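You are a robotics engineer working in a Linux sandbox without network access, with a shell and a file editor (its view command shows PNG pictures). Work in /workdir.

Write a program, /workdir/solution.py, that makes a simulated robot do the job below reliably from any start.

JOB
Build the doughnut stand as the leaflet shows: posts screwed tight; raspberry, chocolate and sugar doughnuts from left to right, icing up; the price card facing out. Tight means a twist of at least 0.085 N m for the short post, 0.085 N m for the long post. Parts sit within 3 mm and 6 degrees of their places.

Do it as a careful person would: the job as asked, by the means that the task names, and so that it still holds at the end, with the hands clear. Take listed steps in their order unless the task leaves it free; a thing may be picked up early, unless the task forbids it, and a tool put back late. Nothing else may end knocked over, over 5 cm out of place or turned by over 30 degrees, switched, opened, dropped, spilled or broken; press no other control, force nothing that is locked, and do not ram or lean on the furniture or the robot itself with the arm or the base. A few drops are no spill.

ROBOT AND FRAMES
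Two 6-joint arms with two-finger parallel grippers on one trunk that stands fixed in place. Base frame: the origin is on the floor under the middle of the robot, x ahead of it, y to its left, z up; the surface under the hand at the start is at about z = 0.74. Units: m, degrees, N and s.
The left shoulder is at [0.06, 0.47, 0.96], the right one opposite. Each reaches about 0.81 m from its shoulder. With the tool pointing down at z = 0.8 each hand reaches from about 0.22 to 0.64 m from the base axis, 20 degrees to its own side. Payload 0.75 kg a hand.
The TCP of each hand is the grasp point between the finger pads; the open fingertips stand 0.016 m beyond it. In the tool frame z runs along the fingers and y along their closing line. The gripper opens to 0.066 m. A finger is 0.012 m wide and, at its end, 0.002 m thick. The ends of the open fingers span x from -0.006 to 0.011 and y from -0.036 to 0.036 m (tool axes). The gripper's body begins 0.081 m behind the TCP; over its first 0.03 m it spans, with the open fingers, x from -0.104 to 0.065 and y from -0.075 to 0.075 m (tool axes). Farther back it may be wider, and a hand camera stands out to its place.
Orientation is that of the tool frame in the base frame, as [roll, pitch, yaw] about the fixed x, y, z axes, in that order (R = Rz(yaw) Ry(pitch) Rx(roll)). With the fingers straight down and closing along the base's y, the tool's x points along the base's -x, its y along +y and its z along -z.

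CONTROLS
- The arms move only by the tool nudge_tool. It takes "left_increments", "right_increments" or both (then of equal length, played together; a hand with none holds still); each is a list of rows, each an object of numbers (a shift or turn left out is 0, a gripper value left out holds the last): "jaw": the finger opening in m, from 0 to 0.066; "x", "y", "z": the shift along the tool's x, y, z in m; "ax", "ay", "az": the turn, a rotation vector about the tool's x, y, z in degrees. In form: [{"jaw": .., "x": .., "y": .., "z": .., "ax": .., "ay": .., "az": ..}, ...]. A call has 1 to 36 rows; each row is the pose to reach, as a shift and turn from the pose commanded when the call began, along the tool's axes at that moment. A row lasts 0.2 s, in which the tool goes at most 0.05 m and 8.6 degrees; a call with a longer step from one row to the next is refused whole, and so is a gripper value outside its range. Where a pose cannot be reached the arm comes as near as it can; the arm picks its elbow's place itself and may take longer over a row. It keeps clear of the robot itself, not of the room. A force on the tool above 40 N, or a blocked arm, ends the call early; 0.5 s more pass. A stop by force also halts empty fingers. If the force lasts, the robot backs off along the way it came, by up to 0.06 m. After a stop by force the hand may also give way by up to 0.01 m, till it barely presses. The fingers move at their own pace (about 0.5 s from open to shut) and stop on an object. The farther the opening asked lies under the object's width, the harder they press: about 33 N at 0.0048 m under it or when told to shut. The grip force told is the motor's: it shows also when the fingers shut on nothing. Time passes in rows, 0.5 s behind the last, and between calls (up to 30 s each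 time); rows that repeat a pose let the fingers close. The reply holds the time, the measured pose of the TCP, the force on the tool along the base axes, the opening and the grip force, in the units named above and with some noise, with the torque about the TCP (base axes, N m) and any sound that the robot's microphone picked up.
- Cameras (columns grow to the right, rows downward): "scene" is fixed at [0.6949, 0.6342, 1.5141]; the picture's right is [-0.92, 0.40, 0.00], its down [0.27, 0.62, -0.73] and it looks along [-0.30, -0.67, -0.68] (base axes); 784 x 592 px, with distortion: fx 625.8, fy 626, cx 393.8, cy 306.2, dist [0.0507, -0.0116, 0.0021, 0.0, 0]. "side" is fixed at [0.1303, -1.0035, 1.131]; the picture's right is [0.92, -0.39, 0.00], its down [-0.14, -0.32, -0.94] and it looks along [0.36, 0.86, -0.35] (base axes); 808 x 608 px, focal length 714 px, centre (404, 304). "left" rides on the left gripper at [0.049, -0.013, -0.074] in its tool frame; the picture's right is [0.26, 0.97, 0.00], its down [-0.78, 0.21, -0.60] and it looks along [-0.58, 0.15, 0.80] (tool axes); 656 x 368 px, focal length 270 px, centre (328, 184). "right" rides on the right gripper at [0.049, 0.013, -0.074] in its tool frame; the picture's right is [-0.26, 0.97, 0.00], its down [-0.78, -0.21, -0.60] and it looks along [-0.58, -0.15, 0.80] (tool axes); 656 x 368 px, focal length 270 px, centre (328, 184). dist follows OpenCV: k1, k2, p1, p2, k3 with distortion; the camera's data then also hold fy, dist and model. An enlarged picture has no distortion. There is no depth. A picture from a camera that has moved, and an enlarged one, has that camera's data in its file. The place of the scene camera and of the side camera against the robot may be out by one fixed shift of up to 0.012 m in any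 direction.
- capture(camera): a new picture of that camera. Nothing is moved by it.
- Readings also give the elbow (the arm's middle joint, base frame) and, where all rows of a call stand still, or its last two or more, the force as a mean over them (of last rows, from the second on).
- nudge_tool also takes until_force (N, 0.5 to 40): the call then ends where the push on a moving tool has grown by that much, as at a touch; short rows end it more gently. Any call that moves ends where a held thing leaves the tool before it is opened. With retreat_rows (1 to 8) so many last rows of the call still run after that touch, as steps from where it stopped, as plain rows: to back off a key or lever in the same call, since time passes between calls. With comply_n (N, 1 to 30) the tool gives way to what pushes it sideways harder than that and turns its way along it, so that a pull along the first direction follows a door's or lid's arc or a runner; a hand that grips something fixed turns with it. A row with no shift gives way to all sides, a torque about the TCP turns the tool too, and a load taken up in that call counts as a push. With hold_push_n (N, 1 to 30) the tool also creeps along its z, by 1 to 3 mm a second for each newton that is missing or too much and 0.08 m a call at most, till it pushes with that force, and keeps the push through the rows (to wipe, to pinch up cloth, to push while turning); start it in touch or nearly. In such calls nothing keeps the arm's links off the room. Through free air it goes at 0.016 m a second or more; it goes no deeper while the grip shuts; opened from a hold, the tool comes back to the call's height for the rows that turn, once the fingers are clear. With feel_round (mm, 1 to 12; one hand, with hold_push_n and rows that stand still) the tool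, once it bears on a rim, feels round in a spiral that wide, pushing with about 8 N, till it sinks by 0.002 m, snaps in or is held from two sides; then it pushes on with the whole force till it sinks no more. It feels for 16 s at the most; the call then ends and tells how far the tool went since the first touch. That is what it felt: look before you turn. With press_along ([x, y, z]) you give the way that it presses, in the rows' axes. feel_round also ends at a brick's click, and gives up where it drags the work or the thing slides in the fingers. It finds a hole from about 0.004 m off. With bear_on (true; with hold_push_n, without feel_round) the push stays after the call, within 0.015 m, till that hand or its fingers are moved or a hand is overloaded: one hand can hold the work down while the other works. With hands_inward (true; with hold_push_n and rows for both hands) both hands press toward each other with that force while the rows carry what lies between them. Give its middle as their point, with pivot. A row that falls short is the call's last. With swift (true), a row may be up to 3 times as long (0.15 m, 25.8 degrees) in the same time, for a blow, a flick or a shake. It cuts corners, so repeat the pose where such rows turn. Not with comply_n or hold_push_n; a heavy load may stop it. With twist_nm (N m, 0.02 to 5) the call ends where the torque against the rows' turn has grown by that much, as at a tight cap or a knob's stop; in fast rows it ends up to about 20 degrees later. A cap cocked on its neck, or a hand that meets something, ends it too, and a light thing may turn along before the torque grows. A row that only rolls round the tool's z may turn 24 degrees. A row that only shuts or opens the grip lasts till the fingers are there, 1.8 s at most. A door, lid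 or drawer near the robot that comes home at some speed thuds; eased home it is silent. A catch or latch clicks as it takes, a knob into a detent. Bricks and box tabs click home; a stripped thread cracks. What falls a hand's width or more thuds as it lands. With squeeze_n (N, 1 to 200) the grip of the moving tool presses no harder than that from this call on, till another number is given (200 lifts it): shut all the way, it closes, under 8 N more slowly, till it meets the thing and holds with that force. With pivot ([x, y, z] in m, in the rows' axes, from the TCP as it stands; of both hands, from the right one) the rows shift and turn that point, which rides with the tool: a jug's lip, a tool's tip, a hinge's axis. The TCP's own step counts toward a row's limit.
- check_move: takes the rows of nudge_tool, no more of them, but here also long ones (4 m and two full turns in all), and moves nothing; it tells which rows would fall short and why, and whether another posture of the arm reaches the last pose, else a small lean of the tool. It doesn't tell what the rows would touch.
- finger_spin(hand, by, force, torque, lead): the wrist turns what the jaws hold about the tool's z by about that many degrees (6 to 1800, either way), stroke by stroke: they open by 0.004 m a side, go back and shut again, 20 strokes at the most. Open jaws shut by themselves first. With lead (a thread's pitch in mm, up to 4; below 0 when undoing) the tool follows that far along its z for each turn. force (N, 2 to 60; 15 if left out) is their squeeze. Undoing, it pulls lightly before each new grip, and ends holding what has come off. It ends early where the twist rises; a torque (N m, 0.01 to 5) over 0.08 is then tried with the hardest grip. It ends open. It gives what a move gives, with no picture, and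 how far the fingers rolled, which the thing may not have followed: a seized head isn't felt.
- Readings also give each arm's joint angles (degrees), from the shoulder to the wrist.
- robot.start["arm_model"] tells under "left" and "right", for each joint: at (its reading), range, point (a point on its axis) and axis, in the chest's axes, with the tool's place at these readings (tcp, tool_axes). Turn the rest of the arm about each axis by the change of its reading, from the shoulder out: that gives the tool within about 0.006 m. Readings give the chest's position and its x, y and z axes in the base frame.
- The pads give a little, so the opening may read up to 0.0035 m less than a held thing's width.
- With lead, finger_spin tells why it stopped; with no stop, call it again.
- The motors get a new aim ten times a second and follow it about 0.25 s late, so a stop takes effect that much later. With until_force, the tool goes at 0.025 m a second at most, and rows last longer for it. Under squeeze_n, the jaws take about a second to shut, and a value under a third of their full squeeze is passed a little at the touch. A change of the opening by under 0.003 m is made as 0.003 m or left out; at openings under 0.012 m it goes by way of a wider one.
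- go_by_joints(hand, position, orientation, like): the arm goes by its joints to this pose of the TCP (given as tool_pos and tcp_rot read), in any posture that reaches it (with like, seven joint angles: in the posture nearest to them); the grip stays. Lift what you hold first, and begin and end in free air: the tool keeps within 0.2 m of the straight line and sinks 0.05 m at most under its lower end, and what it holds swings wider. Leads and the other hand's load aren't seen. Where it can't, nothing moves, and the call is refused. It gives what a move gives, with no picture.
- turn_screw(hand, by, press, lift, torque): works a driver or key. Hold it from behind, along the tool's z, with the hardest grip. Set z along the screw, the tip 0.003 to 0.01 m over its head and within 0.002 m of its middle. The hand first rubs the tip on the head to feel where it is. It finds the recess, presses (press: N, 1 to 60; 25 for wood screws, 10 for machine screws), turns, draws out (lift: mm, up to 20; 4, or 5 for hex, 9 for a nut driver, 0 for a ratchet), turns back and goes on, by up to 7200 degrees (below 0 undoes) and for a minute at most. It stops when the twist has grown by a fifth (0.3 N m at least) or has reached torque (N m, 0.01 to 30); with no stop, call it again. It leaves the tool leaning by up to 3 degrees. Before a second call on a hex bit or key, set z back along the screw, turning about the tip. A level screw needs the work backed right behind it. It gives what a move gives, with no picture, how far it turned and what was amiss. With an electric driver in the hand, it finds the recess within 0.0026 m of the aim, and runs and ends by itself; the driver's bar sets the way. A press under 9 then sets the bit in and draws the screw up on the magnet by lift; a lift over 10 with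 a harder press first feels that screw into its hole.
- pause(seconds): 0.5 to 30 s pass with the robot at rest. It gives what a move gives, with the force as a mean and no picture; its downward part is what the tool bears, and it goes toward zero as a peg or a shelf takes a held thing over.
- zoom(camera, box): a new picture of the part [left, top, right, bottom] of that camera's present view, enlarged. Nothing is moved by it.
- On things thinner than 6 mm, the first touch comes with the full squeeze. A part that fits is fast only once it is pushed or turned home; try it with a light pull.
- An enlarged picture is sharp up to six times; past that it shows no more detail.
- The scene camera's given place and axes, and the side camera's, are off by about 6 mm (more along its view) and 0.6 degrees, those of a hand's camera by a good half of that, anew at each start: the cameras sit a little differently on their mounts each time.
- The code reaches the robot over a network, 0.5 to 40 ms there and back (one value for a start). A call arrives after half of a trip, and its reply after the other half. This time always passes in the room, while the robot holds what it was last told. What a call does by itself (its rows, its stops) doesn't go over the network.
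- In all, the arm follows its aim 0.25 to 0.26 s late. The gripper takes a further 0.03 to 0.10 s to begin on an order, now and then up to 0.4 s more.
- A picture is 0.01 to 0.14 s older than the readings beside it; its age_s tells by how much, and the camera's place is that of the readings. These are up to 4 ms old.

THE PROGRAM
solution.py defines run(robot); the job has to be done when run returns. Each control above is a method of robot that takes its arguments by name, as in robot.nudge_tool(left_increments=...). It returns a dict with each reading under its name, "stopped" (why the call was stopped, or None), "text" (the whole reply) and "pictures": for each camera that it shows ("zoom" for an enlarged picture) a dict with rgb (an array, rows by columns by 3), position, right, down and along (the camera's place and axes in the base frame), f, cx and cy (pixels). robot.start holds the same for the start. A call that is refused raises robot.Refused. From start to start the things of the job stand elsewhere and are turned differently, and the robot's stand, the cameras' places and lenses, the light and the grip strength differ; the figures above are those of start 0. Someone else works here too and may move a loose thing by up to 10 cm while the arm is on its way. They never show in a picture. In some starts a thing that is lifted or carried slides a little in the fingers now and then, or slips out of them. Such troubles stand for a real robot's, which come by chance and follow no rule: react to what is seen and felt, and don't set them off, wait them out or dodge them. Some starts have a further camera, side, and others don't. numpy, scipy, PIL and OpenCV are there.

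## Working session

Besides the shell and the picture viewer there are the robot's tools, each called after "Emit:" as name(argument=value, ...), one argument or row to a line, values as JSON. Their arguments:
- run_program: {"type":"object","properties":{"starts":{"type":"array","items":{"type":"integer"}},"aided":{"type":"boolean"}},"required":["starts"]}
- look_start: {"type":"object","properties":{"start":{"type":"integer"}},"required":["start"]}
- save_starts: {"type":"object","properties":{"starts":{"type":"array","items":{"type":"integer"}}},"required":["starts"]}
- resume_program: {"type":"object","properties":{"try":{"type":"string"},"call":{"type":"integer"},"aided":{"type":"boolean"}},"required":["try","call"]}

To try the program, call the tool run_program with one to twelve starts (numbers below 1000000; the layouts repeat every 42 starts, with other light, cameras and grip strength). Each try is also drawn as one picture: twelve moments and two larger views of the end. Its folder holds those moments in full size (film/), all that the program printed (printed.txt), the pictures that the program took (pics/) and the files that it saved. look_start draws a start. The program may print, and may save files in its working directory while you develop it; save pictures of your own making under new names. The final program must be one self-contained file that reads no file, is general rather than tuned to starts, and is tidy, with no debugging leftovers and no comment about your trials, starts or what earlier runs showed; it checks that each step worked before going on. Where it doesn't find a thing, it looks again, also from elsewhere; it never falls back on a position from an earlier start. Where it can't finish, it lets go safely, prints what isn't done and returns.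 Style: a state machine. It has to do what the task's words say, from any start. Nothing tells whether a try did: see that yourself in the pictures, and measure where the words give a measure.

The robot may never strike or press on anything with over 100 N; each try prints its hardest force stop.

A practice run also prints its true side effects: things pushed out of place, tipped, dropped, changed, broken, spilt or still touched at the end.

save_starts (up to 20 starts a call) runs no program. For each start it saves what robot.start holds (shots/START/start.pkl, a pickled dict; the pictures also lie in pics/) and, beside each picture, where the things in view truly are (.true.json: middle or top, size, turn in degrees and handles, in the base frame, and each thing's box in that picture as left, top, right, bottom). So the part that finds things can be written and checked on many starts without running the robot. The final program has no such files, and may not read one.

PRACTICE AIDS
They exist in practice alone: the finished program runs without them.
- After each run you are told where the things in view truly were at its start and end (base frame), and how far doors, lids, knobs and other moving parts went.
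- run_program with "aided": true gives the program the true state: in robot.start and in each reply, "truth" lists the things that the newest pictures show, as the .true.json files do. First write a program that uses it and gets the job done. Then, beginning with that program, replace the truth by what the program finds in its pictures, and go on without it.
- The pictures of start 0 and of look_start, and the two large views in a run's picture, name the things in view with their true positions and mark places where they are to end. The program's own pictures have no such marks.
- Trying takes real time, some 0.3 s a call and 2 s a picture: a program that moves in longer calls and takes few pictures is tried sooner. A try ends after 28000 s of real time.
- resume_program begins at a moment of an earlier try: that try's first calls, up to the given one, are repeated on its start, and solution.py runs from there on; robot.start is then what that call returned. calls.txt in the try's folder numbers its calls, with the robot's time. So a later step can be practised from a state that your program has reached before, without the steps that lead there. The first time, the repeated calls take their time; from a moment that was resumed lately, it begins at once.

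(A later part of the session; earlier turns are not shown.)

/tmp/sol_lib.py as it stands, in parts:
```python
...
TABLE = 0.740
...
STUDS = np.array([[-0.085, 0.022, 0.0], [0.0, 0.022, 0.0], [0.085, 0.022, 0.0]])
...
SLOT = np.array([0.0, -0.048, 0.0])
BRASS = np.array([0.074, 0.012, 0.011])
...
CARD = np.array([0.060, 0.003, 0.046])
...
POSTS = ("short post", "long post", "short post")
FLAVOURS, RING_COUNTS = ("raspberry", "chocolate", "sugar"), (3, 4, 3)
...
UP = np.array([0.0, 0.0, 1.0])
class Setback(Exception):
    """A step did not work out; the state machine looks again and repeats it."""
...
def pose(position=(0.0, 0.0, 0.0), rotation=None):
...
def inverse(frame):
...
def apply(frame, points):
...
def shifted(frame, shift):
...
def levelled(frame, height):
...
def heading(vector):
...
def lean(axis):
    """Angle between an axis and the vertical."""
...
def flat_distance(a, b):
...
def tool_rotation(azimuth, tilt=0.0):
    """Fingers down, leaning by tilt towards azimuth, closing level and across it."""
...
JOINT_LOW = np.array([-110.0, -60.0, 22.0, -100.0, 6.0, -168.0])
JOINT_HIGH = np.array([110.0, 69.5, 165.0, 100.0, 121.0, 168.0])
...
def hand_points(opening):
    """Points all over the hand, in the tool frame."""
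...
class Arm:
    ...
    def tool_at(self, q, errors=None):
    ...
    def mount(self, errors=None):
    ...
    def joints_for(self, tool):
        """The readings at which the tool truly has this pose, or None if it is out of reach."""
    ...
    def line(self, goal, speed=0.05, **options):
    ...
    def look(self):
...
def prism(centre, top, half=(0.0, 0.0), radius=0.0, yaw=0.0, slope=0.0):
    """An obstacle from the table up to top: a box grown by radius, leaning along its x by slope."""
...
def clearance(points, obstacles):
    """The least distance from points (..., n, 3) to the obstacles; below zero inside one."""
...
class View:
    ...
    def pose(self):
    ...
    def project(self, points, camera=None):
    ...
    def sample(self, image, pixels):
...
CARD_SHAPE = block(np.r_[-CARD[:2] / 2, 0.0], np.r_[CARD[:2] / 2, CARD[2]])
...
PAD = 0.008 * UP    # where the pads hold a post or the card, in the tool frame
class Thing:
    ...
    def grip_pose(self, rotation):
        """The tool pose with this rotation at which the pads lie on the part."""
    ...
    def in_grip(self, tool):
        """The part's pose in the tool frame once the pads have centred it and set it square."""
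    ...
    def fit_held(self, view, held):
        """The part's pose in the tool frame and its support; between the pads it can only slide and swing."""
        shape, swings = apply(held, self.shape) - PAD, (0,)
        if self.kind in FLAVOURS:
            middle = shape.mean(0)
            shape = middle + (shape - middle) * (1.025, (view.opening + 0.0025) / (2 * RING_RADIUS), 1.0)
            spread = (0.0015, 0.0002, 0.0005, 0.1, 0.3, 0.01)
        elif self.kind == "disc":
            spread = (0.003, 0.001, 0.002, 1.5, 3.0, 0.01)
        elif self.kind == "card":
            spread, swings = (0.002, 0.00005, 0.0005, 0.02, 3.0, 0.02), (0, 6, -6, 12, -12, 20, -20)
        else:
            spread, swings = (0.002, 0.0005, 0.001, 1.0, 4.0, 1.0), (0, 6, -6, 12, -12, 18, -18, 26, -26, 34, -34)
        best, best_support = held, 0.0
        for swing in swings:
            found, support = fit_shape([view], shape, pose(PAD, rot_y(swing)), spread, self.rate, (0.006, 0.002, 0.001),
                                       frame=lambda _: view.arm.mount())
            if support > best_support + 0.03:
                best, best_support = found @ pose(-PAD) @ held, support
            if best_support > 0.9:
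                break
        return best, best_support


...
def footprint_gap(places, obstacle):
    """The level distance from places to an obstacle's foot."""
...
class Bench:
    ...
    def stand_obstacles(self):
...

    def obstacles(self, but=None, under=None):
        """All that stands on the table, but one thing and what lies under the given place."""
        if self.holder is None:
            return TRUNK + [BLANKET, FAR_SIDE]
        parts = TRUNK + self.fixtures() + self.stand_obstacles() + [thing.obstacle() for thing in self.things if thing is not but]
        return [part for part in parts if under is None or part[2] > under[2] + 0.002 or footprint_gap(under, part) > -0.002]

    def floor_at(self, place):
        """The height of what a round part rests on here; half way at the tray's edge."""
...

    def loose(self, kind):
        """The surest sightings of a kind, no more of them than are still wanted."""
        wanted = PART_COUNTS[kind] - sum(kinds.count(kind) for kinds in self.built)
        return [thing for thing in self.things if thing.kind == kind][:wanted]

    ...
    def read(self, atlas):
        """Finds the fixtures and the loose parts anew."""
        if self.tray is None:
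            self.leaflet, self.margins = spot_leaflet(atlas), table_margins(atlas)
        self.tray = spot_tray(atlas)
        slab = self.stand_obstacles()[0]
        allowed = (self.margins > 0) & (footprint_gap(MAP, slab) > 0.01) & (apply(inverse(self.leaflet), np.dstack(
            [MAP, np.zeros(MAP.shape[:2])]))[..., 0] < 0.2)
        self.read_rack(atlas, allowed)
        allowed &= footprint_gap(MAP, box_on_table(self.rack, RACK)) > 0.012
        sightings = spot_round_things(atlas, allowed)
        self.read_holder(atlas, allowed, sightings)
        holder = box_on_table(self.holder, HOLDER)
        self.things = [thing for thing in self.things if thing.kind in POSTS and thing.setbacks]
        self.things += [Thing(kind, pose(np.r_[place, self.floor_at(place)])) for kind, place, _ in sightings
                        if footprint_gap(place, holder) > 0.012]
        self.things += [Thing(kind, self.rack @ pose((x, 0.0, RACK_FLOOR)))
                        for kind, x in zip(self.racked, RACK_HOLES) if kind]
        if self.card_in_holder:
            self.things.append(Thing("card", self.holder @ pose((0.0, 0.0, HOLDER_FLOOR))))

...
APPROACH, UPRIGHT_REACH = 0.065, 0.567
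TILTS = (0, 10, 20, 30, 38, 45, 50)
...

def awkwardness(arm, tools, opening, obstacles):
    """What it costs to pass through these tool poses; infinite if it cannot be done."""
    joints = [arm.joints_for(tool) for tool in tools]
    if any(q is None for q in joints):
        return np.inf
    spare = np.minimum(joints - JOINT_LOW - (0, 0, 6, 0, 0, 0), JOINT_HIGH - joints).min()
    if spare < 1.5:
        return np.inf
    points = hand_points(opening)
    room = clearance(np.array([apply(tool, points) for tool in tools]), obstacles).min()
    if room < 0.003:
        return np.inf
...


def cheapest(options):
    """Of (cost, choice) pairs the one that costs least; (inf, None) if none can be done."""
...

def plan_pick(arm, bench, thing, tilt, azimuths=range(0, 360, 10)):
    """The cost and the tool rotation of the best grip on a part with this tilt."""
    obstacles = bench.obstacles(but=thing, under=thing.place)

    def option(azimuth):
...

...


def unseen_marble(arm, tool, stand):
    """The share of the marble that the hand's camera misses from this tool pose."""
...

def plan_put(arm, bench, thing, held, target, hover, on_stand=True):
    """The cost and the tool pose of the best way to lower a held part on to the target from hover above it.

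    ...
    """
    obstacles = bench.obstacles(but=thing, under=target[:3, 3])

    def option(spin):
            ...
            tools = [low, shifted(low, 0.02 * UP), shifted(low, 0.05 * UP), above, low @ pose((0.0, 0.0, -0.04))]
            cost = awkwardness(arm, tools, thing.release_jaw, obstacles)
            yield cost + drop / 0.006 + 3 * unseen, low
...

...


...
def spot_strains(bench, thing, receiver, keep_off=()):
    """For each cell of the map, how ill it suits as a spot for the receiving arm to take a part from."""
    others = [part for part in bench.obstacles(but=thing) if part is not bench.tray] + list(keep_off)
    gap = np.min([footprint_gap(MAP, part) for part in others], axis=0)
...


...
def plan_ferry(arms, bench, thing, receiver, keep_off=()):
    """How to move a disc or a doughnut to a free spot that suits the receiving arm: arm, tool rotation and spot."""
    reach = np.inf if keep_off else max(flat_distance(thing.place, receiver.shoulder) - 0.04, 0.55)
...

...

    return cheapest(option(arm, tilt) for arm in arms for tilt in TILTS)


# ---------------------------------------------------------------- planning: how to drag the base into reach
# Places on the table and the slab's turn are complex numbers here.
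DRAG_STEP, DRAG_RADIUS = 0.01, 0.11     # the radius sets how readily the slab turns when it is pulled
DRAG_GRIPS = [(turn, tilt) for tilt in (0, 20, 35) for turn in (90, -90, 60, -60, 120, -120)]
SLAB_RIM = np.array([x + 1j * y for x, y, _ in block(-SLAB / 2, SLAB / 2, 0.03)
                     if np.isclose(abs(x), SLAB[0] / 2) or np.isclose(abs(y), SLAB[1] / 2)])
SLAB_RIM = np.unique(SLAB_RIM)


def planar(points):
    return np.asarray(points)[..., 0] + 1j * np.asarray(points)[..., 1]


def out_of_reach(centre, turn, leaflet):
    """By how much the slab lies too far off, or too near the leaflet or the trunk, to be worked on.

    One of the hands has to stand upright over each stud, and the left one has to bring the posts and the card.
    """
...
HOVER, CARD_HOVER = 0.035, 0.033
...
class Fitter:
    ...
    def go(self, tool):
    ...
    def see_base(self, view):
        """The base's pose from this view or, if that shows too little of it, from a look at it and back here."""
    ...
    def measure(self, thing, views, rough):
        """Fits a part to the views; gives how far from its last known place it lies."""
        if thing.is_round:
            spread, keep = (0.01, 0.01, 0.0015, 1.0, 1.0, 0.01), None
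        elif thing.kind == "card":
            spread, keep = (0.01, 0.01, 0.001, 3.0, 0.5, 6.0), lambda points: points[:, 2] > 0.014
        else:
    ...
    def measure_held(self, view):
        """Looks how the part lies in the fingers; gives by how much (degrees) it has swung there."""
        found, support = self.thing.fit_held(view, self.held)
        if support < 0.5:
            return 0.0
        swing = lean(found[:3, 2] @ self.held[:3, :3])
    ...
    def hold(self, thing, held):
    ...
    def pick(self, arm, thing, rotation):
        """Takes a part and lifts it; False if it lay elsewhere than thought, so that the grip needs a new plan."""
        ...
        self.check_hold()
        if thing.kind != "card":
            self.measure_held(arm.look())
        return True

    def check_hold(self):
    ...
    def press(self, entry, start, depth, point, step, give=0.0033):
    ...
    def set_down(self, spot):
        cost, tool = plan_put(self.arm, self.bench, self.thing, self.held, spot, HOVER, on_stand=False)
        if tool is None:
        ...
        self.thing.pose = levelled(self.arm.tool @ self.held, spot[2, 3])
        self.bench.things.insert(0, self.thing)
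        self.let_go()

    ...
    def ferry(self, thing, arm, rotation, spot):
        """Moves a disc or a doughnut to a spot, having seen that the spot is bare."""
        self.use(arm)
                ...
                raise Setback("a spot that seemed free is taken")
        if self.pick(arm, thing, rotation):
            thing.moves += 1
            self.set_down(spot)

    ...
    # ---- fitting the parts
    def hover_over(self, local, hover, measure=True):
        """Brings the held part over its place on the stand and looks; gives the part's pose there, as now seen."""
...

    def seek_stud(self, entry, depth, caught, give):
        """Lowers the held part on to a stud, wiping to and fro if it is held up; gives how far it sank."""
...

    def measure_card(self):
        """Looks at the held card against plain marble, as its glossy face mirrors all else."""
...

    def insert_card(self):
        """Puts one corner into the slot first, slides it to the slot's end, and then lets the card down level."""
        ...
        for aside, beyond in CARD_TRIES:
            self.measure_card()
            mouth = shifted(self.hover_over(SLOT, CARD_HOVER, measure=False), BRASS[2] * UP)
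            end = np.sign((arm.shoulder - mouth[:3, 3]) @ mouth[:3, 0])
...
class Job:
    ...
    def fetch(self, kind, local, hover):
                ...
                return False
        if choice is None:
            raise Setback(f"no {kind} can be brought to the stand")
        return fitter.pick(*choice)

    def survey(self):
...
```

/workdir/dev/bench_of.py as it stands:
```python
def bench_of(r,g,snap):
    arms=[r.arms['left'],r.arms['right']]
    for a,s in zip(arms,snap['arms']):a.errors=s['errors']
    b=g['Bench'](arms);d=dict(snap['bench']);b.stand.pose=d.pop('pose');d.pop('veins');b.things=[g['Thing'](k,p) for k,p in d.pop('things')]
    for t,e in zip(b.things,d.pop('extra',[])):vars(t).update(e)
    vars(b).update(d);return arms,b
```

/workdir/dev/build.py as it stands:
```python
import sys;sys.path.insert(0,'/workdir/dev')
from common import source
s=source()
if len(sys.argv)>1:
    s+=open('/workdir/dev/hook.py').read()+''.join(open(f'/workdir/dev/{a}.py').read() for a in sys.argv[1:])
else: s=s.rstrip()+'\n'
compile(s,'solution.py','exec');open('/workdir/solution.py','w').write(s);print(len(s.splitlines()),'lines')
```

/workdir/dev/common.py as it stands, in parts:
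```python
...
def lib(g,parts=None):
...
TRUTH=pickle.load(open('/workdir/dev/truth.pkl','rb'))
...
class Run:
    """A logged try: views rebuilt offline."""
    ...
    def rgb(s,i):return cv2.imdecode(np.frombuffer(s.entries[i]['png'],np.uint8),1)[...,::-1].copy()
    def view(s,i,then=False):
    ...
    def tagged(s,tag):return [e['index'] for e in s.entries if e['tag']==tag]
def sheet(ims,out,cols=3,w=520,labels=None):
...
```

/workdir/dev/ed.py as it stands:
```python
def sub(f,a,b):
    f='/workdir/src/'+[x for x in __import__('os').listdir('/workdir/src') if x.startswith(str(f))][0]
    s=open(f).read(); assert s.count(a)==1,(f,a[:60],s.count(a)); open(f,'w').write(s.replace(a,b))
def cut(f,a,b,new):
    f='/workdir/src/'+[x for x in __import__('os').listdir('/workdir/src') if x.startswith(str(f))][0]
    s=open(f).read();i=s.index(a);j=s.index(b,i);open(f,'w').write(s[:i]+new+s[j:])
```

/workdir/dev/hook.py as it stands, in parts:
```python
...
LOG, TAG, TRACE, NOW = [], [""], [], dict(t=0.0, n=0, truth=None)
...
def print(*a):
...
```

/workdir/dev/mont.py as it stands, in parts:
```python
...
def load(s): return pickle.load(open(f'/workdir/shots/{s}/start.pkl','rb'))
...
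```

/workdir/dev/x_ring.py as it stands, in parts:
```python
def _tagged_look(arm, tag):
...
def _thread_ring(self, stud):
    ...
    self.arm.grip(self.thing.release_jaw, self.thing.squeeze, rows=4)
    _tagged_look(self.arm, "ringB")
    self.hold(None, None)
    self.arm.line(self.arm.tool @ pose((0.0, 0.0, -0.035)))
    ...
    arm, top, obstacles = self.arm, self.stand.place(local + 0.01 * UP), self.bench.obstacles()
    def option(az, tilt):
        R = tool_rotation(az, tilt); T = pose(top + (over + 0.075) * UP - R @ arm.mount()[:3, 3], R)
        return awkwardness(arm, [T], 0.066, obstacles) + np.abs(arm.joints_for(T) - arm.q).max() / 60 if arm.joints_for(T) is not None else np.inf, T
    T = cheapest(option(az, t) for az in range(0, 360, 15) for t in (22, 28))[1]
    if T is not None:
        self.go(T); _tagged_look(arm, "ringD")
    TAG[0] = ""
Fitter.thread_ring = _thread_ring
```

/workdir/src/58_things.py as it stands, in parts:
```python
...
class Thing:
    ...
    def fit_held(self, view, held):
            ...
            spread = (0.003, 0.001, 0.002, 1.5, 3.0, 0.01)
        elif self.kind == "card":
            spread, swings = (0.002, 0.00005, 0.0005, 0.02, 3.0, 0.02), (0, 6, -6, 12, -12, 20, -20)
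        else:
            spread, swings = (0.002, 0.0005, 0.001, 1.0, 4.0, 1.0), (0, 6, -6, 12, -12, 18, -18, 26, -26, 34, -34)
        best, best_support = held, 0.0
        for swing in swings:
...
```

```bash
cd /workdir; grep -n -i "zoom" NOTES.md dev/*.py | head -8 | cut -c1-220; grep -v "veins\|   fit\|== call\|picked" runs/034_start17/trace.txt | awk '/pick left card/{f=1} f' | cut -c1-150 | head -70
```

```text
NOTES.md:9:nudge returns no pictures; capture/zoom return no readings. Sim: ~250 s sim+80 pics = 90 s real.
dev/an2.py:7:    p=loadpic(f'runs/003_start0/pics/{f}_zoom.png');C0=inv(B)@campose(p)
dev/an2.py:10:# stud tops / feet, slot corners (pixel positions read off the zooms)
dev/kin.py:67:        r=s.robot.capture(camera=cam) if box is None else s.robot.zoom(camera=cam,box=[int(b) for b in box])
dev/x2.py:13:    try: View(robot.zoom(camera=cam, box=[u[0] - w * 1.33, u[1] - w, u[0] + w * 1.33, u[1] + w])["pictures"]["zoom"])
dev/x3.py:4:def zoom_on(a, v, pts, pad=1.3):
dev/x3.py:29:            travel(L, q, obs); views.append(L.look()); zoom_on(L, views[-1], apply(C, S), 2)
dev/x3.py:33:    L.line(shifted(L.tool, 0.02 * UP), 0.02); L.line(shifted(L.tool, 0.04 * UP)); v = L.look(); zoom_on(L, v, apply(L.tool @ held, S))
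1346s c939 v185 pick left card [300. 320. 752.] tilt 12 az -76
1368s c952 v189 insert_card
1371s c954 v190    held card [-2.8  0.  -1.5] [ 0.  -5.5  0. ] s0.60
1373s c956 v191    held card [-0.7  0.  -0.6] [-0.  -1.2  0. ] s0.59
1373s c956 v191 PRINT Setback in CARD: there is no room to fit the card
1373s c956 v191    at hover_over < insert_card < card < work
1380s c958 v191 find_base
1382s c960 v192 insert_card
1386s c962 v193    held card [ 1.4 -0.   0.5] [-0.   1.9  0. ] s0.51
1398s c974 v194    press 4.7 of 5.0 [-0.5 -0.8]
1404s c980 v194    press 2.1 of 7.0 [0.3 0.6]
1408s c983 v195    held card [ 0.3 -0.   0.2] [-0.   0.5 -0. ] s0.55
1419s c994 v196    press 1.6 of 5.0 [0.  0.9]
1423s c997 v197    held card [ 0.2 -0.   0.1] [-0.   0.3 -0. ] s0.55
1433s c1008 v198    press 3.8 of 5.0 [-0.6 -1.1]
1440s c1014 v198    press 3.4 of 7.0 [-0.4 -2.7]
1444s c1017 v199    held card [ 0.2 -0.   0.1] [-0.   0.2 -0. ] s0.53
1453s c1025 v200    press 1.5 of 5.0 [ 0.7 -0.6]
1456s c1028 v201    held card [ 0.1 -0.   0.1] [ 0.   0.2 -0. ] s0.53
1472s c1045 v202    press 4.4 of 5.0 [-1.2 -0.3]
1478s c1050 v202    press -2.7 of 7.0 [ 2.9 -0.7]
1482s c1053 v203    held card [-0.1  0.  -0.1] [ 0.  -0.1 -0. ] s0.55
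1495s c1067 v204    press 4.9 of 5.0 [ 1.3 -0.5]
1501s c1073 v204    press 1.8 of 7.0 [2.2 0.2]
1505s c1076 v205    held card [ 0.1 -0.   0. ] [ 0.   0.1 -0. ] s0.57
1515s c1086 v206    press -1.4 of 5.0 [ 0.1 -0.4]
1519s c1089 v207    held card [-1.7  0.  -0.7] [ 0.  -2.1  0. ] s0.57
1519s c1089 v207 PRINT Setback in CARD: there is no room to fit the card
1519s c1089 v207    at hover_over < insert_card < card < work
1526s c1091 v207 find_base
1528s c1093 v208 insert_card
1531s c1095 v209    held card [ 0.9 -0.   0.3] [-0.   1.1  0. ] s0.58
1546s c1111 v210    press 3.6 of 5.0 [-0.5 -1. ]
1552s c1116 v210    press -3.3 of 7.0 [ 2.9 -1.1]
1556s c1119 v211    held card [ 0.1 -0.   0.1] [ 0.   0.1 -0. ] s0.56
1567s c1131 v212    press 5.2 of 5.0 [-0.6 -1.4]
1573s c1136 v212    press 1.6 of 7.0 [ 0.2 -0.8]
1577s c1139 v213    held card [-0.7  0.  -0.2] [-0.  -0.8  0. ] s0.59
1590s c1153 v214    press 3.5 of 5.0 [-0.6 -1.8]
1597s c1158 v214    press -3.9 of 7.0 [ 4.5 -0.8]
1601s c1161 v215    held card [ 0.6 -0.   0.2] [-0.   0.9  0. ] s0.49
1614s c1174 v216    press 2.5 of 5.0 [ 1.2 -1.7]
1618s c1177 v217    held card [ 0.3  0.  -0.1] [0.  0.4 0. ] s0.52
1632s c1193 v218    press 1.6 of 5.0 [ 0.3 -0.8]
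1636s c1196 v219    held card [ 0.6 -0.   0.3] [-0.   1.1  0. ] s0.51
1650s c1212 v220    press 1.0 of 5.0 [-1.   1.2]
1654s c1215 v221    held card [ 0.1 -0.   0.1] [-0.   0.1  0. ] s0.55
1666s c1228 v222    press 1.0 of 5.0 [ 0.1 -0.5]
1670s c1231 v223    held card [ 0.1 -0.   0.1] [-0.   0.1  0. ] s0.57
1680s c1241 v224    press 6.1 of 5.0 [ 0.4 -1.5]
1686s c1246 v224    press -4.0 of 7.0 [ 3.4 -0.4]
1688s c1247 v224 PRINT Setback in CARD: the card does not go into its slot
1688s c1247 v224    at insert_card < card < work
1693s c1249 v224 find_base
1695s c1251 v225 insert_card
1699s c1253 v226    held card [ 0.1 -0.   0.1] [-0.   0.1  0. ] s0.52
1714s c1270 v227    press 5.6 of 5.0 [ 0.2 -1.2]
1719s c1276 v227    press 2.1 of 7.0 [0.4 0.7]
1724s c1279 v228    held card [0.4 0.  0.1] [ 0.   0.5 -0. ] s0.47
1738s c1295 v229    press 0.9 of 5.0 [0.5 0.7]
1742s c1298 v230    held card [ 1.  -0.   0.4] [ 0.   1.8 -0. ] s0.50
1756s c1313 v231    press -0.3 of 5.0 [0.7 0.3]
1760s c1316 v232    held card [-1.3  0.  -0.6] [ 0. -2.  0.] s0.49
1774s c1333 v233    press 5.3 of 5.0 [ 0.5 -0.8]
1780s c1338 v233    press 1.4 of 7.0 [1.5 0.2]
1784s c1341 v234    held card [-0.4  0.  -0.2] [ 0.  -0.8 -0. ] s0.51
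1798s c1357 v235    press 1.5 of 5.0 [ 1.1 -1.6]
1801s c1360 v236    held card [-0.1  0.  -0.1] [-0.  -0.3  0. ] s0.50
1816s c1375 v237    press 4.2 of 5.0 [ 1.3 -1.4]
1822s c1381 v237    press 2.0 of 7.0 [ 1.5 -0.4]
```

```bash
cd /workdir/dev; cat > a.py <<'EOF'
from common import *
lib(globals())
r=Run('034_start17',globals());last=None;ims=[];L=[]
fits={e['views'][0]:e for e in r.notes if e['what']=='fit' and e['held']}
for e in r.log:
    if e['kind']=='call' and e['name']=='capture':last=e['truth']
    if e['kind']=='view' and e['index'] in (189,190,191,193,194,195,199,209,230):
        v=r.view(e['index'],True);T=v.arm.tool_at(v.q);c=[t for t in last if 'card' in t['name']]
        im=v.rgb.copy();f=fits.get(e['index'])
        if f:
            px=v.project(apply(f['found'],CARD_SHAPE),v.arm.mount());cv2.polylines(im,[cv2.convexHull(px.astype(np.int32))],True,(255,0,0),1)
            print(e['index'],'believed tilt %.1f'%lean((T@f['found'])[:3,2]),'yaw %.1f'%heading((T@f['found'])[:3,0]),apply(T@f['found'],CARD[2]/2*UP)*1e3,'tool tilt %.0f'%lean(T[:3,2]),v.q.round(),c and (c[0]['centre'],c[0]['yaw'],c[0]['tilt']))
        if e['index'] in (190,191,193,194,195,209):ims.append(im[:260,130:560]);L.append(e['index'])
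sheet(ims,'a.png',3,520,L)
import json;print(json.load(open(glob.glob('../runs/003_start0/pics/*zoom.json')[0])))
EOF
python3 a.py; sed -n 4,10p x3.py
```

```text
190 believed tilt 5.2 yaw -84.8 [334.88 116.08 821.38] tool tilt 12 [ 54.  34.  83.  -3.  72. -30.] ([0.339, 0.114, 0.821], -86.0, 1)
191 believed tilt 0.9 yaw -84.6 [337.75 114.51 822.57] tool tilt 18 [ 55.  38.  77.  -5.  79. -29.] ([0.342, 0.113, 0.822], -85.0, 6)
193 believed tilt 1.9 yaw -85.1 [340.45 112.16 825.87] tool tilt 19 [ 55.  39.  74.  -6.  81. -29.] ([0.345, 0.11, 0.826], -86.0, 7)
195 believed tilt 0.2 yaw -84.7 [342.19 110.3  826.17] tool tilt 16 [ 55.  38.  76.  -5.  79. -29.] ([0.347, 0.108, 0.825], -86.0, 5)
199 believed tilt 0.2 yaw -85.1 [341.76 112.73 826.82] tool tilt 16 [ 55.  37.  77.  -5.  78. -30.] ([0.346, 0.11, 0.826], -86.0, 5)
209 believed tilt 0.9 yaw -85.1 [336.66 112.11 825.5 ] tool tilt 18 [ 56.  38.  76.  -5.  79. -29.] ([0.341, 0.11, 0.825], -86.0, 6)
230 believed tilt 1.3 yaw -85.0 [344.14 111.61 826.31] tool tilt 15 [ 54.  37.  77.  -5.  77. -30.] ([0.349, 0.11, 0.826], -86.0, 5)
{'position': [0.1303, -1.0035, 1.131], 'right': [0.9209, -0.3899, 0.0], 'down': [-0.1372, -0.324, -0.9361], 'along': [0.365, 0.862, -0.3518], 'f': 3204.3, 'cx': 646.4, 'cy': 243.4, 'age_s': 0.024}
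def zoom_on(a, v, pts, pad=1.3):
    return a.close_up(pts)


def pick_ring(a, centre, z, tilt, obs, sq=3):
    D = pose((*centre[:2], z)); rot = tool_rotation(heading(D[:3, 3] - a.shoulder), tilt); off = 0.0105 * UP - rot @ np.array([0.0015, 0, 0.009])
    a.grip(WIDE_OPEN)
```

View /workdir/out/a.png

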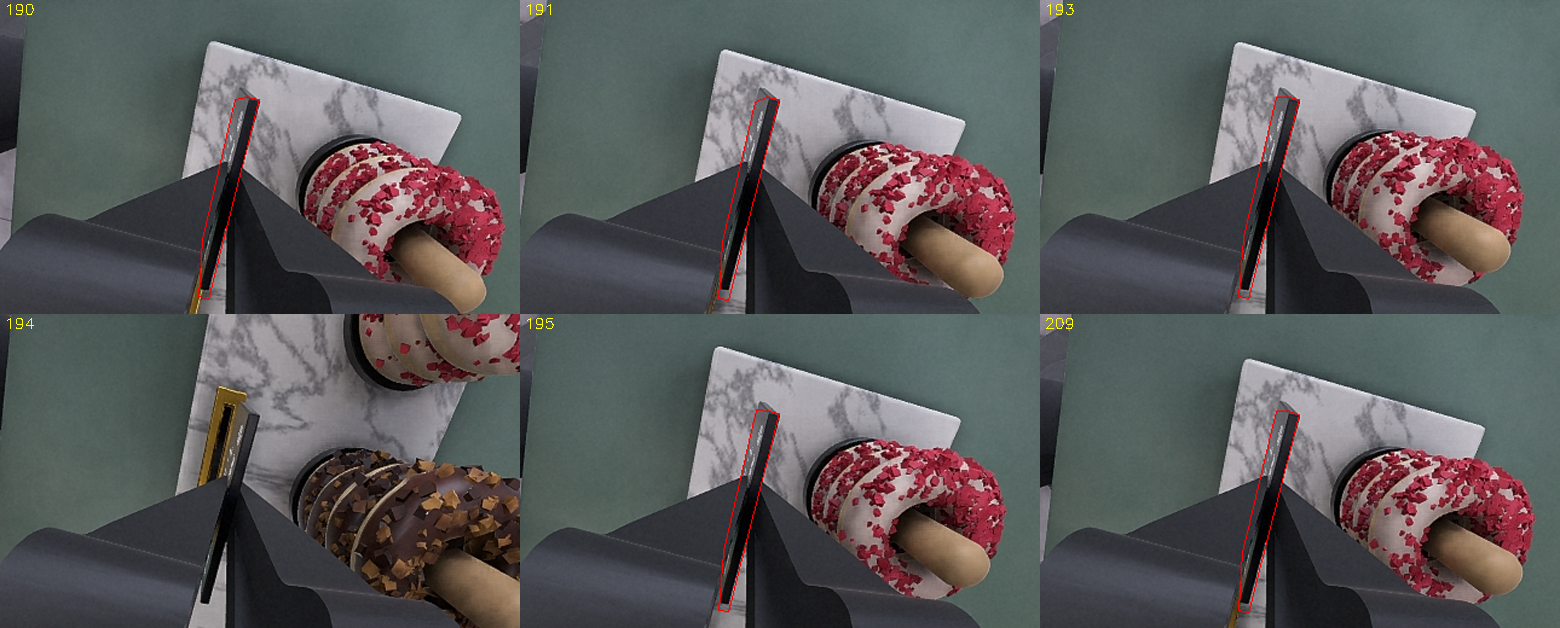

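```bash
cd /workdir/dev; cat > a.py <<'EOF'
from common import *
lib(globals())
rows=[]
for name in ['034_start14','034_start17','034_start20','034_start22']:
    r=Run(name,globals());last=None;prev=None
    for e in r.log:
        if e['kind']=='call' and e['name']=='capture':last=e['truth']
        if e['kind']=='note' and e['what']=='fit' and not e['held'] and e['tag']=='pick' and len(e['reaches'])==3 and (e['thing'] in FLAVOURS or e['thing']=='disc'):
            c=[t for t in last if e['thing'] in t['name'] and flat_distance(t['centre'],e['found'][:3,3])<0.02]
            if c:rows.append((e['thing']=='disc',lean(e['found'][:3,2]),c[0]['tilt'],(apply(e['found'],(.0045 if e['thing']=='disc' else .0105)*UP)[2]-c[0]['centre'][2])*1e3,c[0]['centre'][2]*1e3))
R=np.array(rows)
for d in (1,0):
    X=R[R[:,0]==d];F=X[X[:,2]==0];print('disc' if d else 'ring','flat n',len(F),'fit tilt rms %.1f max %.1f'%(np.sqrt((F[:,1]**2).mean()),F[:,1].max()),'z err',F[:,3].mean().round(1),F[:,3].std().round(1));print(X[X[:,2]>0][:,1:])
print(sorted({(t['tilt'],t['centre'][2]) for n in TRUTH for t in (TRUTH[n].values() if isinstance(TRUTH[n],dict) else TRUTH[n]) if isinstance(t,dict) and 'dough' in t.get('name','')}))
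EOF
python3 a.py 2>&1 | tail -22
```

```text
disc flat n 18 fit tilt rms 3.3 max 6.5 z err -0.6 0.8
[]
ring flat n 59 fit tilt rms 3.0 max 7.0 z err 0.7 2.0
[[ 11.78  12.    -4.13 755.  ]
 [  9.64  12.    -1.28 755.  ]
 [ 10.01  12.     0.22 755.  ]]
[(0, 0.75), (0, 0.756), (5, 0.752), (7, 0.753), (9, 0.754), (10, 0.754), (11, 0.754), (11, 0.755), (12, 0.755), (13, 0.755), (14, 0.753), (14, 0.756), (15, 0.756), (16, 0.756)]
```

```bash
cd /workdir/dev; cat > a.py <<'EOF'
from common import *
from bench_of import *
lib(globals())
r=Run('034_start14',globals())
snap=[e for e in r.notes if e['what']=='snap' and e['state']=='DISCS'][-5]
arms,b=bench_of(r,globals(),snap)
t=b.loose('disc')[0];print(t.place)
obs=b.obstacles(but=t,under=t.place);H=hand_points(.066)
for tilt in (20,25,30,38,45):
    res=[]
    for az in range(0,360,10):
        grip=t.grip_pose(tool_rotation(az,tilt));tools=[grip@pose((0,0,-k)) for k in(0,.02,APPROACH)]+[shifted(grip,.04*UP)]
        js=[arms[0].joints_for(x) for x in tools]
        if any(q is None for q in js):continue
        spare=np.minimum(js-JOINT_LOW-(0,0,6,0,0,0),JOINT_HIGH-js).min()
        P=np.array([apply(x,H) for x in tools]);c=[clearance(P,[o]).min() for o in obs];k=int(np.argmin(c))
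        cc=clearance(P[...,None,:],[obs[k]]);i,j=np.unravel_index(cc.argmin(),cc.shape)
        res.append(f"{az}:{spare:.0f}/{c[k]*1e3:.0f}@{obs[k][1]*1e3:.0f}t{i}{(H[j]*1e3).round().astype(int).tolist()}")
    print(tilt,' '.join(res))
EOF
python3 a.py
```

```text
[0.69 0.28 0.74]
20 0:2/-1@264t0[62, -25, -92] 320:0/-3@324t0[62, -25, -92] 330:2/0@324t0[62, -12, -92] 340:3/2@324t0[62, 13, -92] 350:3/-2@324t0[62, 25, -92]
25 0:7/-2@264t0[62, -25, -81] 10:5/-3@264t1[62, 0, -70] 20:2/-5@264t1[62, 13, -70] 310:3/4@264t0[7, -75, -74] 320:6/-4@324t0[62, -25, -81] 330:7/-5@324t0[62, -12, -92] 340:8/-1@324t0[62, 13, -92] 350:8/-5@324t1[62, 25, -70]
30 0:10/-2@264t0[50, -25, -92] 10:8/-3@264t0[62, 0, -81] 20:5/-5@264t0[50, 13, -92] 30:0/-4@264t0[40, 30, -100] 300:2/-2@384t2[62, -25, -70] 310:6/0@384t2[62, 0, -70] 320:9/-6@264t0[20, -75, -74] 330:11/-5@324t0[62, -12, -81] 340:11/-1@324t0[62, 13, -81] 350:11/-5@324t1[50, 25, -81]
38 0:14/-4@324t2[26, 38, -40] 10:12/-6@324t2[22, 55, -33] 20:8/-5@264t0[62, 13, -70] 30:4/-3@264t0[38, 25, -92] 300:5/-5@384t2[50, -25, -70] 310:9/-3@384t2[50, 0, -70] 320:12/-5@324t0[50, -25, -81] 330:14/-5@324t1[38, -12, -81] 340:12/-4@264t0[20, -48, -97] 350:13/-5@324t0[50, 25, -81]
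45 0:12/-5@264t1[20, -20, -85] 10:13/-5@324t0[62, -25, -70] 20:10/-5@264t1[38, 13, -70] 30:5/-5@324t0[62, 13, -70] 300:6/-6@384t1[62, -25, -92] 310:11/-5@324t0[62, -25, -70] 320:13/-5@324t0[62, -25, -70] 330:10/-5@324t0[62, -25, -70] 340:0/-5@324t0[62, -25, -70] 350:3/-5@264t0[20, -34, -97]
```

```bash
cd /workdir/dev; cat > e.py <<'EOF'
from ed import *
cut(58,'''        elif self.kind == "card":
            spread, swings''','''        else:
            spread, swings = (0.002, 0.0005''','')
s=open('../src/58_things.py').read().rstrip('\n')
open('../src/58_things.py','w').write(s+'''


def card_slide(view, held):
    """How far the held card has slid along its length, by the near end of its top edge; its faces only mirror."""
    end, steps = np.sign(held[0, 0]), np.arange(-0.009, 0.009, 0.0001)
    lines = [[(end * (CARD[0] / 2 + step), y, CARD[2]) for step in steps] for y in (-0.0006, 0.0, 0.0006)]
    light = view.sample(view.light, view.project(apply(held, lines), view.arm.mount())).mean(0)
    rise = ndimage.gaussian_filter1d(np.log(light + 0.15), 4, order=1)
    peaks = (rise >= ndimage.maximum_filter1d(rise, 15)) & (rise > 0.4 * rise.max())
    return end * steps[np.argmax(peaks)]


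''')
EOF
python3 e.py; cat > a.py <<'EOF'
from common import *
lib(globals())
ims=[];L=[]
for p in sorted(glob.glob('../runs/03[34]_*')+glob.glob('../runs/028_*')+['../runs/029_start5']):
    r=Run(p,globals())
    f=[e for e in r.notes if e['what']=='fit' and e['held'] and e['thing']=='card']
    if not f:continue
    e=f[0];v=r.view(e['views'][0],True);s=card_slide(v,e['guess']);h=e['guess']@pose((s,0,0))
    top=lambda H:apply(H,(np.sign(H[0,0])*.03,0,.046))
    print(p[-11:],'slide %.1f'%(s*1e3),'old fit moved corner',(top(e['found'])-top(e['guess']))*1e3,'s%.2f'%e['support'],'tilt %.0f'%lean(e['guess'][:3,2]))
    c=v.project(top(e['guess']),v.arm.mount()).astype(int);x0,y0=c[0]-30,max(c[1]-30,0)
    im=cv2.resize(v.rgb[y0:y0+60,x0:x0+60],None,fx=4,fy=4,interpolation=cv2.INTER_CUBIC)
    px=(v.project(apply(h,CARD_SHAPE[CARD_SHAPE[:,2]>0]),v.arm.mount())-(x0,y0)+.5)*4
    cv2.polylines(im,[cv2.convexHull(px.astype(np.int32))],True,(255,0,0),1);ims.append(im);L.append(p[-7:])
sheet(ims,'a.png',7,220,L)
EOF
python3 a.py
```

```text
028_start21 slide -1.2 old fit moved corner [ 0.59 -0.04  1.53] s0.41 tilt 0
/028_start4 slide -0.2 old fit moved corner [ 0.42  0.01 -0.3 ] s0.52 tilt 0
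/029_start5 slide 0.3 old fit moved corner [ 0.25  0.02 -0.02] s0.52 tilt 0
/033_start0 slide -0.3 old fit moved corner [ 0.75  0.07 -1.42] s0.38 tilt 0
033_start10 slide 1.1 old fit moved corner [-0.91 -0.02  0.31] s0.42 tilt 0
033_start11 slide 0.4 old fit moved corner [-0.57 -0.02  0.67] s0.56 tilt 0
033_start15 slide -0.2 old fit moved corner [ 0.08  0.03 -0.06] s0.58 tilt 0
/033_start6 slide -0.1 old fit moved corner [-0.31 -0.02  0.49] s0.51 tilt 0
/033_start7 slide 0.0 old fit moved corner [-0.04 -0.01  1.02] s0.54 tilt 0
/033_start9 slide -0.2 old fit moved corner [-0.61  0.03 -0.35] s0.98 tilt 0
034_start14 slide -0.5 old fit moved corner [0.58 0.   0.13] s0.60 tilt 12
034_start17 slide -1.3 old fit moved corner [0.8  0.05 2.49] s0.60 tilt 12
034_start20 slide -0.3 old fit moved corner [-0.06  0.    1.08] s0.40 tilt 12
034_start22 slide -1.1 old fit moved corner [ 0.85 -0.    0.38] s0.38 tilt 12
```

View /workdir/out/a.png

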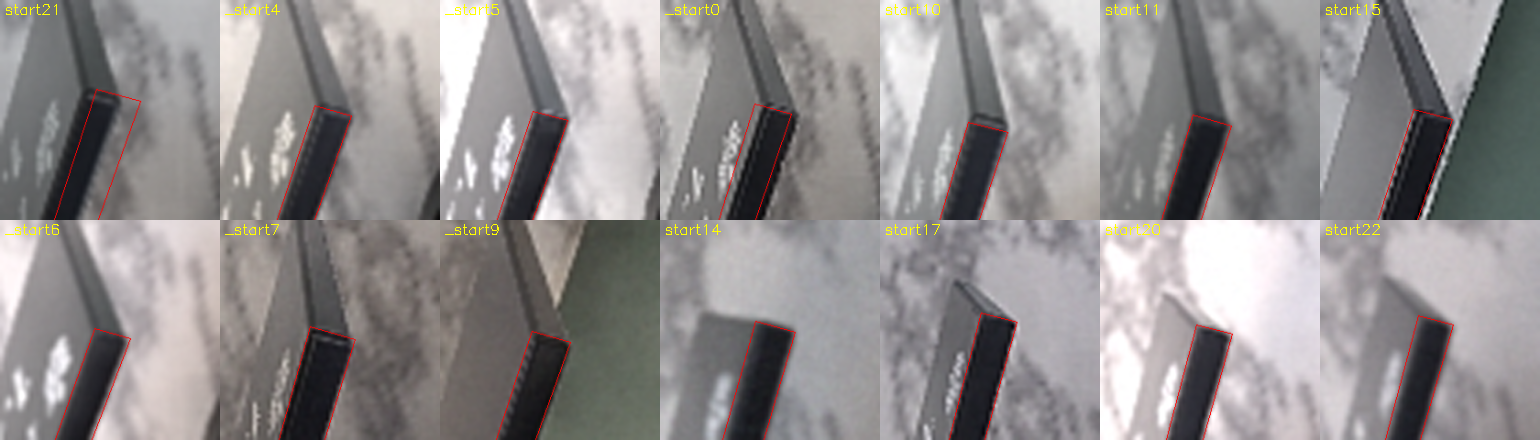

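```bash
cd /workdir/dev; cat > a.py <<'EOF'
from common import *
lib(globals())
ims=[]
for p in ['028_start21','028_start4']:
    r=Run(p,globals())
    e=[e for e in r.notes if e['what']=='fit' and e['held'] and e['thing']=='card'][0]
    v=r.view(e['views'][0],True);print(v.arm.errors[9:]*[1e3,1e3,1e3,1,1,1],v.opening,e['guess'][:3,3]*1e3)
    for v,op in ((v,0.003),(r.view(r.tagged('calibrate')[3]),0.066)):
        im=cv2.resize(v.rgb[40:240,200:460],None,fx=3,fy=3,interpolation=cv2.INTER_CUBIC)
        for side in(-1,1):
            px=(v.project([[x,side*op/2,.016] for x in(-.002,.009)],v.arm.mount())-(200,40)+.5)*3
            cv2.polylines(im,[px.astype(np.int32)],False,(255,0,0),1)
        ims.append(im)
sheet(ims,'a.png',4,390)
EOF
python3 a.py
```

```text
[-0.82 -4.11  6.    0.09  0.11  0.1 ] 0.0019 [ 0.34  0.   45.63]
[-3.59 -0.5  -2.9   0.12  0.06  0.15] 0.002 [-0.88  0.   45.6 ]
```

View /workdir/out/a.png

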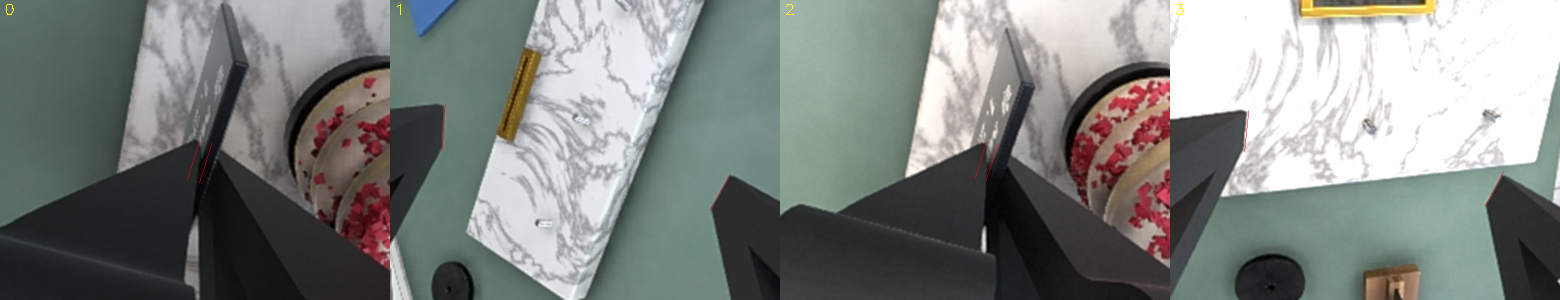

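```bash
cd /workdir/dev; cat > e.py <<'EOF'
from ed import *
# flat round things
sub(70,'''        if thing.is_round:
            spread, keep = (0.01, 0.01, 0.0015, 1.0, 1.0, 0.01), None
''','''        if thing.is_round and self.bench.is_flat_at(thing.place):
            thing.pose = pose(np.r_[thing.place[:2], self.bench.floor_at(thing.place)])
            spread, keep = (0.01, 0.01, 0.0001, 0.01, 0.01, 0.01), None
        elif thing.is_round:
            spread, keep = (0.01, 0.01, 0.0005, 1.0, 1.0, 0.01), None
''')
sub(60,'''    def loose(self, kind):''','''    def is_flat_at(self, place):
        """Whether a round part lies level here, and not on the edge of the tray or against the base."""
        return not any(-0.008 < footprint_gap(place, edge) < 0.028 for edge in (self.tray, self.stand_obstacles()[0]))

    def loose(self, kind):''')
sub(58,"spread = (0.0015, 0.0002, 0.0005, 0.1, 0.3, 0.01)","spread = (0.0015, 0.0002, 0.0002, 0.03, 0.1, 0.01)")
sub(58,"spread = (0.003, 0.001, 0.002, 1.5, 3.0, 0.01)","spread = (0.003, 0.001, 0.0005, 0.3, 0.6, 0.01)")
# hysteresis
sub(65,'''def awkwardness(arm, tools, opening, obstacles):
    """What it costs to pass through these tool poses; infinite if it cannot be done."""''','''def awkwardness(arm, tools, opening, obstacles, caution=1.0):
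    """What it costs to pass through these tool poses; infinite if it cannot be done with the due margins."""''')
sub(65,"if spare < 1.5:","if spare < 2.0 * caution:")
sub(65,"if room < 0.003:","if room < 0.003 * caution:")
sub(65,"def plan_put(arm, bench, thing, held, target, hover, on_stand=True):","def plan_put(arm, bench, thing, held, target, hover, on_stand=True, caution=1.0):")
sub(65,"cost = awkwardness(arm, tools, thing.release_jaw, obstacles)","cost = awkwardness(arm, tools, thing.release_jaw, obstacles, caution)")
sub(70,"spot, HOVER, on_stand=False)","spot, HOVER, on_stand=False, caution=0.3)")
cut(70,'''    def hover_over(self''','''    def seek_stud''','''    def plan_seat(self, local, hover):
        return plan_put(self.arm, self.bench, self.thing, self.held, self.stand.pose @ pose(local), hover, caution=0.3)

    def hover_over(self, local, hover):
        """Brings the held part over its place on the stand and looks; gives the part's pose there, as now seen."""
        for _ in range(3):
            tool = self.plan_seat(local, hover)[1]
            if tool is None:
                raise Setback(f"there is no room to fit the {self.thing.kind}")
            seat = inverse(self.stand.pose) @ tool @ self.held
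            self.go(shifted(tool, (hover + local[2] - seat[2, 3]) * UP))
            self.check_hold()
            view = self.arm.look()
            if self.measure_held(view) < 2.5:
                break
        return self.see_base(view) @ seat

''')
sub(70,'''        found, support = self.thing.fit_held(view, self.held)
        if support < 0.5:''','''        found, support = self.thing.fit_held(view, self.held)
        if support < 0.5:''')
sub(70,'''        """Looks how the part lies in the fingers; gives by how much (degrees) it has swung there."""
''','''        """Looks how the part lies in the fingers; gives by how much (degrees) it has swung there."""
        if self.thing.kind == "card":
            return 0.0
''')
sub(70,'''        if thing.kind != "card":
            self.measure_held(arm.look())
''','''        self.measure_held(arm.look())
''')
cut(70,'''    def measure_card(self):''','''    def insert_card''','''    def square_card(self):
        """Presses the card's lower edge on to the marble, which sets it square in the fingers, and sees how it then lies."""
        arm, places = self.arm, [SLOT + (x, 0.003, 0.0) for x in STUDS[::2, 0]]
        place = cheapest((self.plan_seat(place, 0.02)[0], place) for place in places)[1]
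        if place is None:
            raise Setback("there is no room to set the card square")
        seat = self.hover_over(place, 0.02)
        self.press(seat @ inverse(self.held), -0.008, 0.008, PAD, 0.003, give=0.0045)
        self.thing.pose = levelled(arm.tool @ self.held, seat[2, 3])
        held = self.thing.in_grip(arm.tool)
        arm.line(shifted(arm.tool, 0.018 * UP), 0.02, learn=False)
        self.hold(self.thing, held @ pose((card_slide(arm.look(), held), 0.0, 0.0)))

''')
sub(70,'''            self.measure_card()
            mouth = shifted(self.hover_over(SLOT, CARD_HOVER, measure=False), BRASS[2] * UP)''','''            self.square_card()
            mouth = shifted(self.hover_over(SLOT, CARD_HOVER), BRASS[2] * UP)''')
# moving a neighbour out of the way
sub(70,'''        if self.pick(arm, thing, rotation):
            thing.moves += 1
''','''        if self.pick(arm, thing, rotation):
''')
sub(70,'''"""Moves a disc or a doughnut to a spot, having''','''"""Moves a part to a spot, having''')
sub(70,'''        self.bench.things.insert(0, self.thing)
''','''        self.thing.moves += 1
        self.bench.things.insert(0, self.thing)
''')
sub(60,"thing.kind in POSTS and thing.setbacks]","thing.kind in POSTS and thing.moves]")
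sub(65,'''def plan_pick(arm, bench, thing, tilt, azimuths=range(0, 360, 10)):
    """The cost and the tool rotation of the best grip on a part with this tilt."""
    obstacles = bench.obstacles(but=thing, under=thing.place)
''','''def plan_pick(arm, bench, thing, tilt, azimuths=range(0, 360, 10), without=None):
    """The cost and the tool rotation of the best grip on a part with this tilt, maybe without one of its neighbours."""
    obstacles = bench.obstacles(but=(thing, without), under=thing.place)
''')
sub(65,"obstacles = bench.obstacles(but=thing, under=target[:3, 3])","obstacles = bench.obstacles(but=[thing], under=target[:3, 3])")
sub(65,"bench.obstacles(but=thing) if part","bench.obstacles(but=[thing]) if part")
sub(60,'''    def obstacles(self, but=None, under=None):
        """All that stands on the table, but one thing and what lies under the given place."""''','''    def obstacles(self, but=(), under=None):
        """All that stands on the table, but the given things and what lies under the given place."""''')
sub(60,"if thing is not but]","if thing not in but]")
sub(65,'''"""How to move a disc or a doughnut to a free spot''','''"""How to move a part to a free spot''')
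sub(65,'''    return cheapest(option(arm, tilt) for arm in arms for tilt in TILTS)

''','''    return cheapest(option(arm, tilt) for arm in arms for tilt in TILTS)


def plan_clearing(arms, bench, things):
    """A ferry for a neighbour that keeps the hands from one of these parts; None if there is none."""
    def ease(thing, without):
        return min(plan_pick(arm, bench, thing, tilt, without=without)[0] for arm in arms for tilt in TILTS)

    options = []
    for thing in things:
        for other in bench.things:
            if other is not thing and other.kind != "card" and flat_distance(other.place, thing.place) < 0.16:
                receiver = min(arms, key=lambda arm: flat_distance(arm.shoulder, other.place))
                cost, plan = plan_ferry(arms, bench, other, receiver, [prism(thing.place, TABLE, radius=0.12)])
                if plan is not None:
                    options.append((min(ease(thing, other), 30.0) + 0.2 * cost + 30 * other.moves, (other, *plan)))
    cost, ferry = cheapest(options)
    return ferry if cost < 60 else None

''')
sub(80,'''        if choice is None:
            raise Setback(f"no {kind} can be brought to the stand")
        return fitter.pick(*choice)
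''','''        if choice is not None:
            return fitter.pick(*choice)
        ferry = plan_clearing(fitter.arms, bench, things)
        if ferry is None:
            raise Setback(f"no {kind} can be brought to the stand")
        fitter.ferry(*ferry)
        return False
''')
EOF
python3 e.py
python3 - <<'EOF'
s=open('x_ring.py').read()
i=s.index('    def option(az, tilt):');j=s.index('    TAG[0] = ""')
s=s[:i]+'''    def option(az, tilt):
        R = tool_rotation(az, -tilt); T = pose(top + (over + 0.105) * UP - R @ arm.mount()[:3, 3], R)
        return awkwardness(arm, [T], 0.066, obstacles) + 3 * unseen_marble(arm, T, self.stand), T
    T = cheapest(option(az, t) for az in range(0, 360, 15) for t in (20, 30))[1]
    if T is not None:
        self.go(T); _tagged_look(arm, "ringD")
'''+s[j:]
s=s.replace('''    _tagged_look(self.arm, "ringB")\n''','')
open('x_ring.py','w').write(s)
EOF
cat > a.py <<'EOF'
from common import *
from bench_of import *
import time
lib(globals())
r=Run('034_start14',globals())
snap=[e for e in r.notes if e['what']=='snap' and e['state']=='DISCS'][-5]
arms,b=bench_of(r,globals(),snap);t0=time.time()
f=plan_clearing(arms,b,b.loose('disc'));print(f[0].kind,f[0].place,f[1].hand,lean(f[2][:,2]),f[3][:3,3],time.time()-t0)
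EOF
python3 a.py; cd ..; python3 dev/build.py x_ring
```

```text
short post [0.6  0.32 0.75] left 0.0 [0.49 0.38 0.74] 2.405034065246582
2367 lines
```

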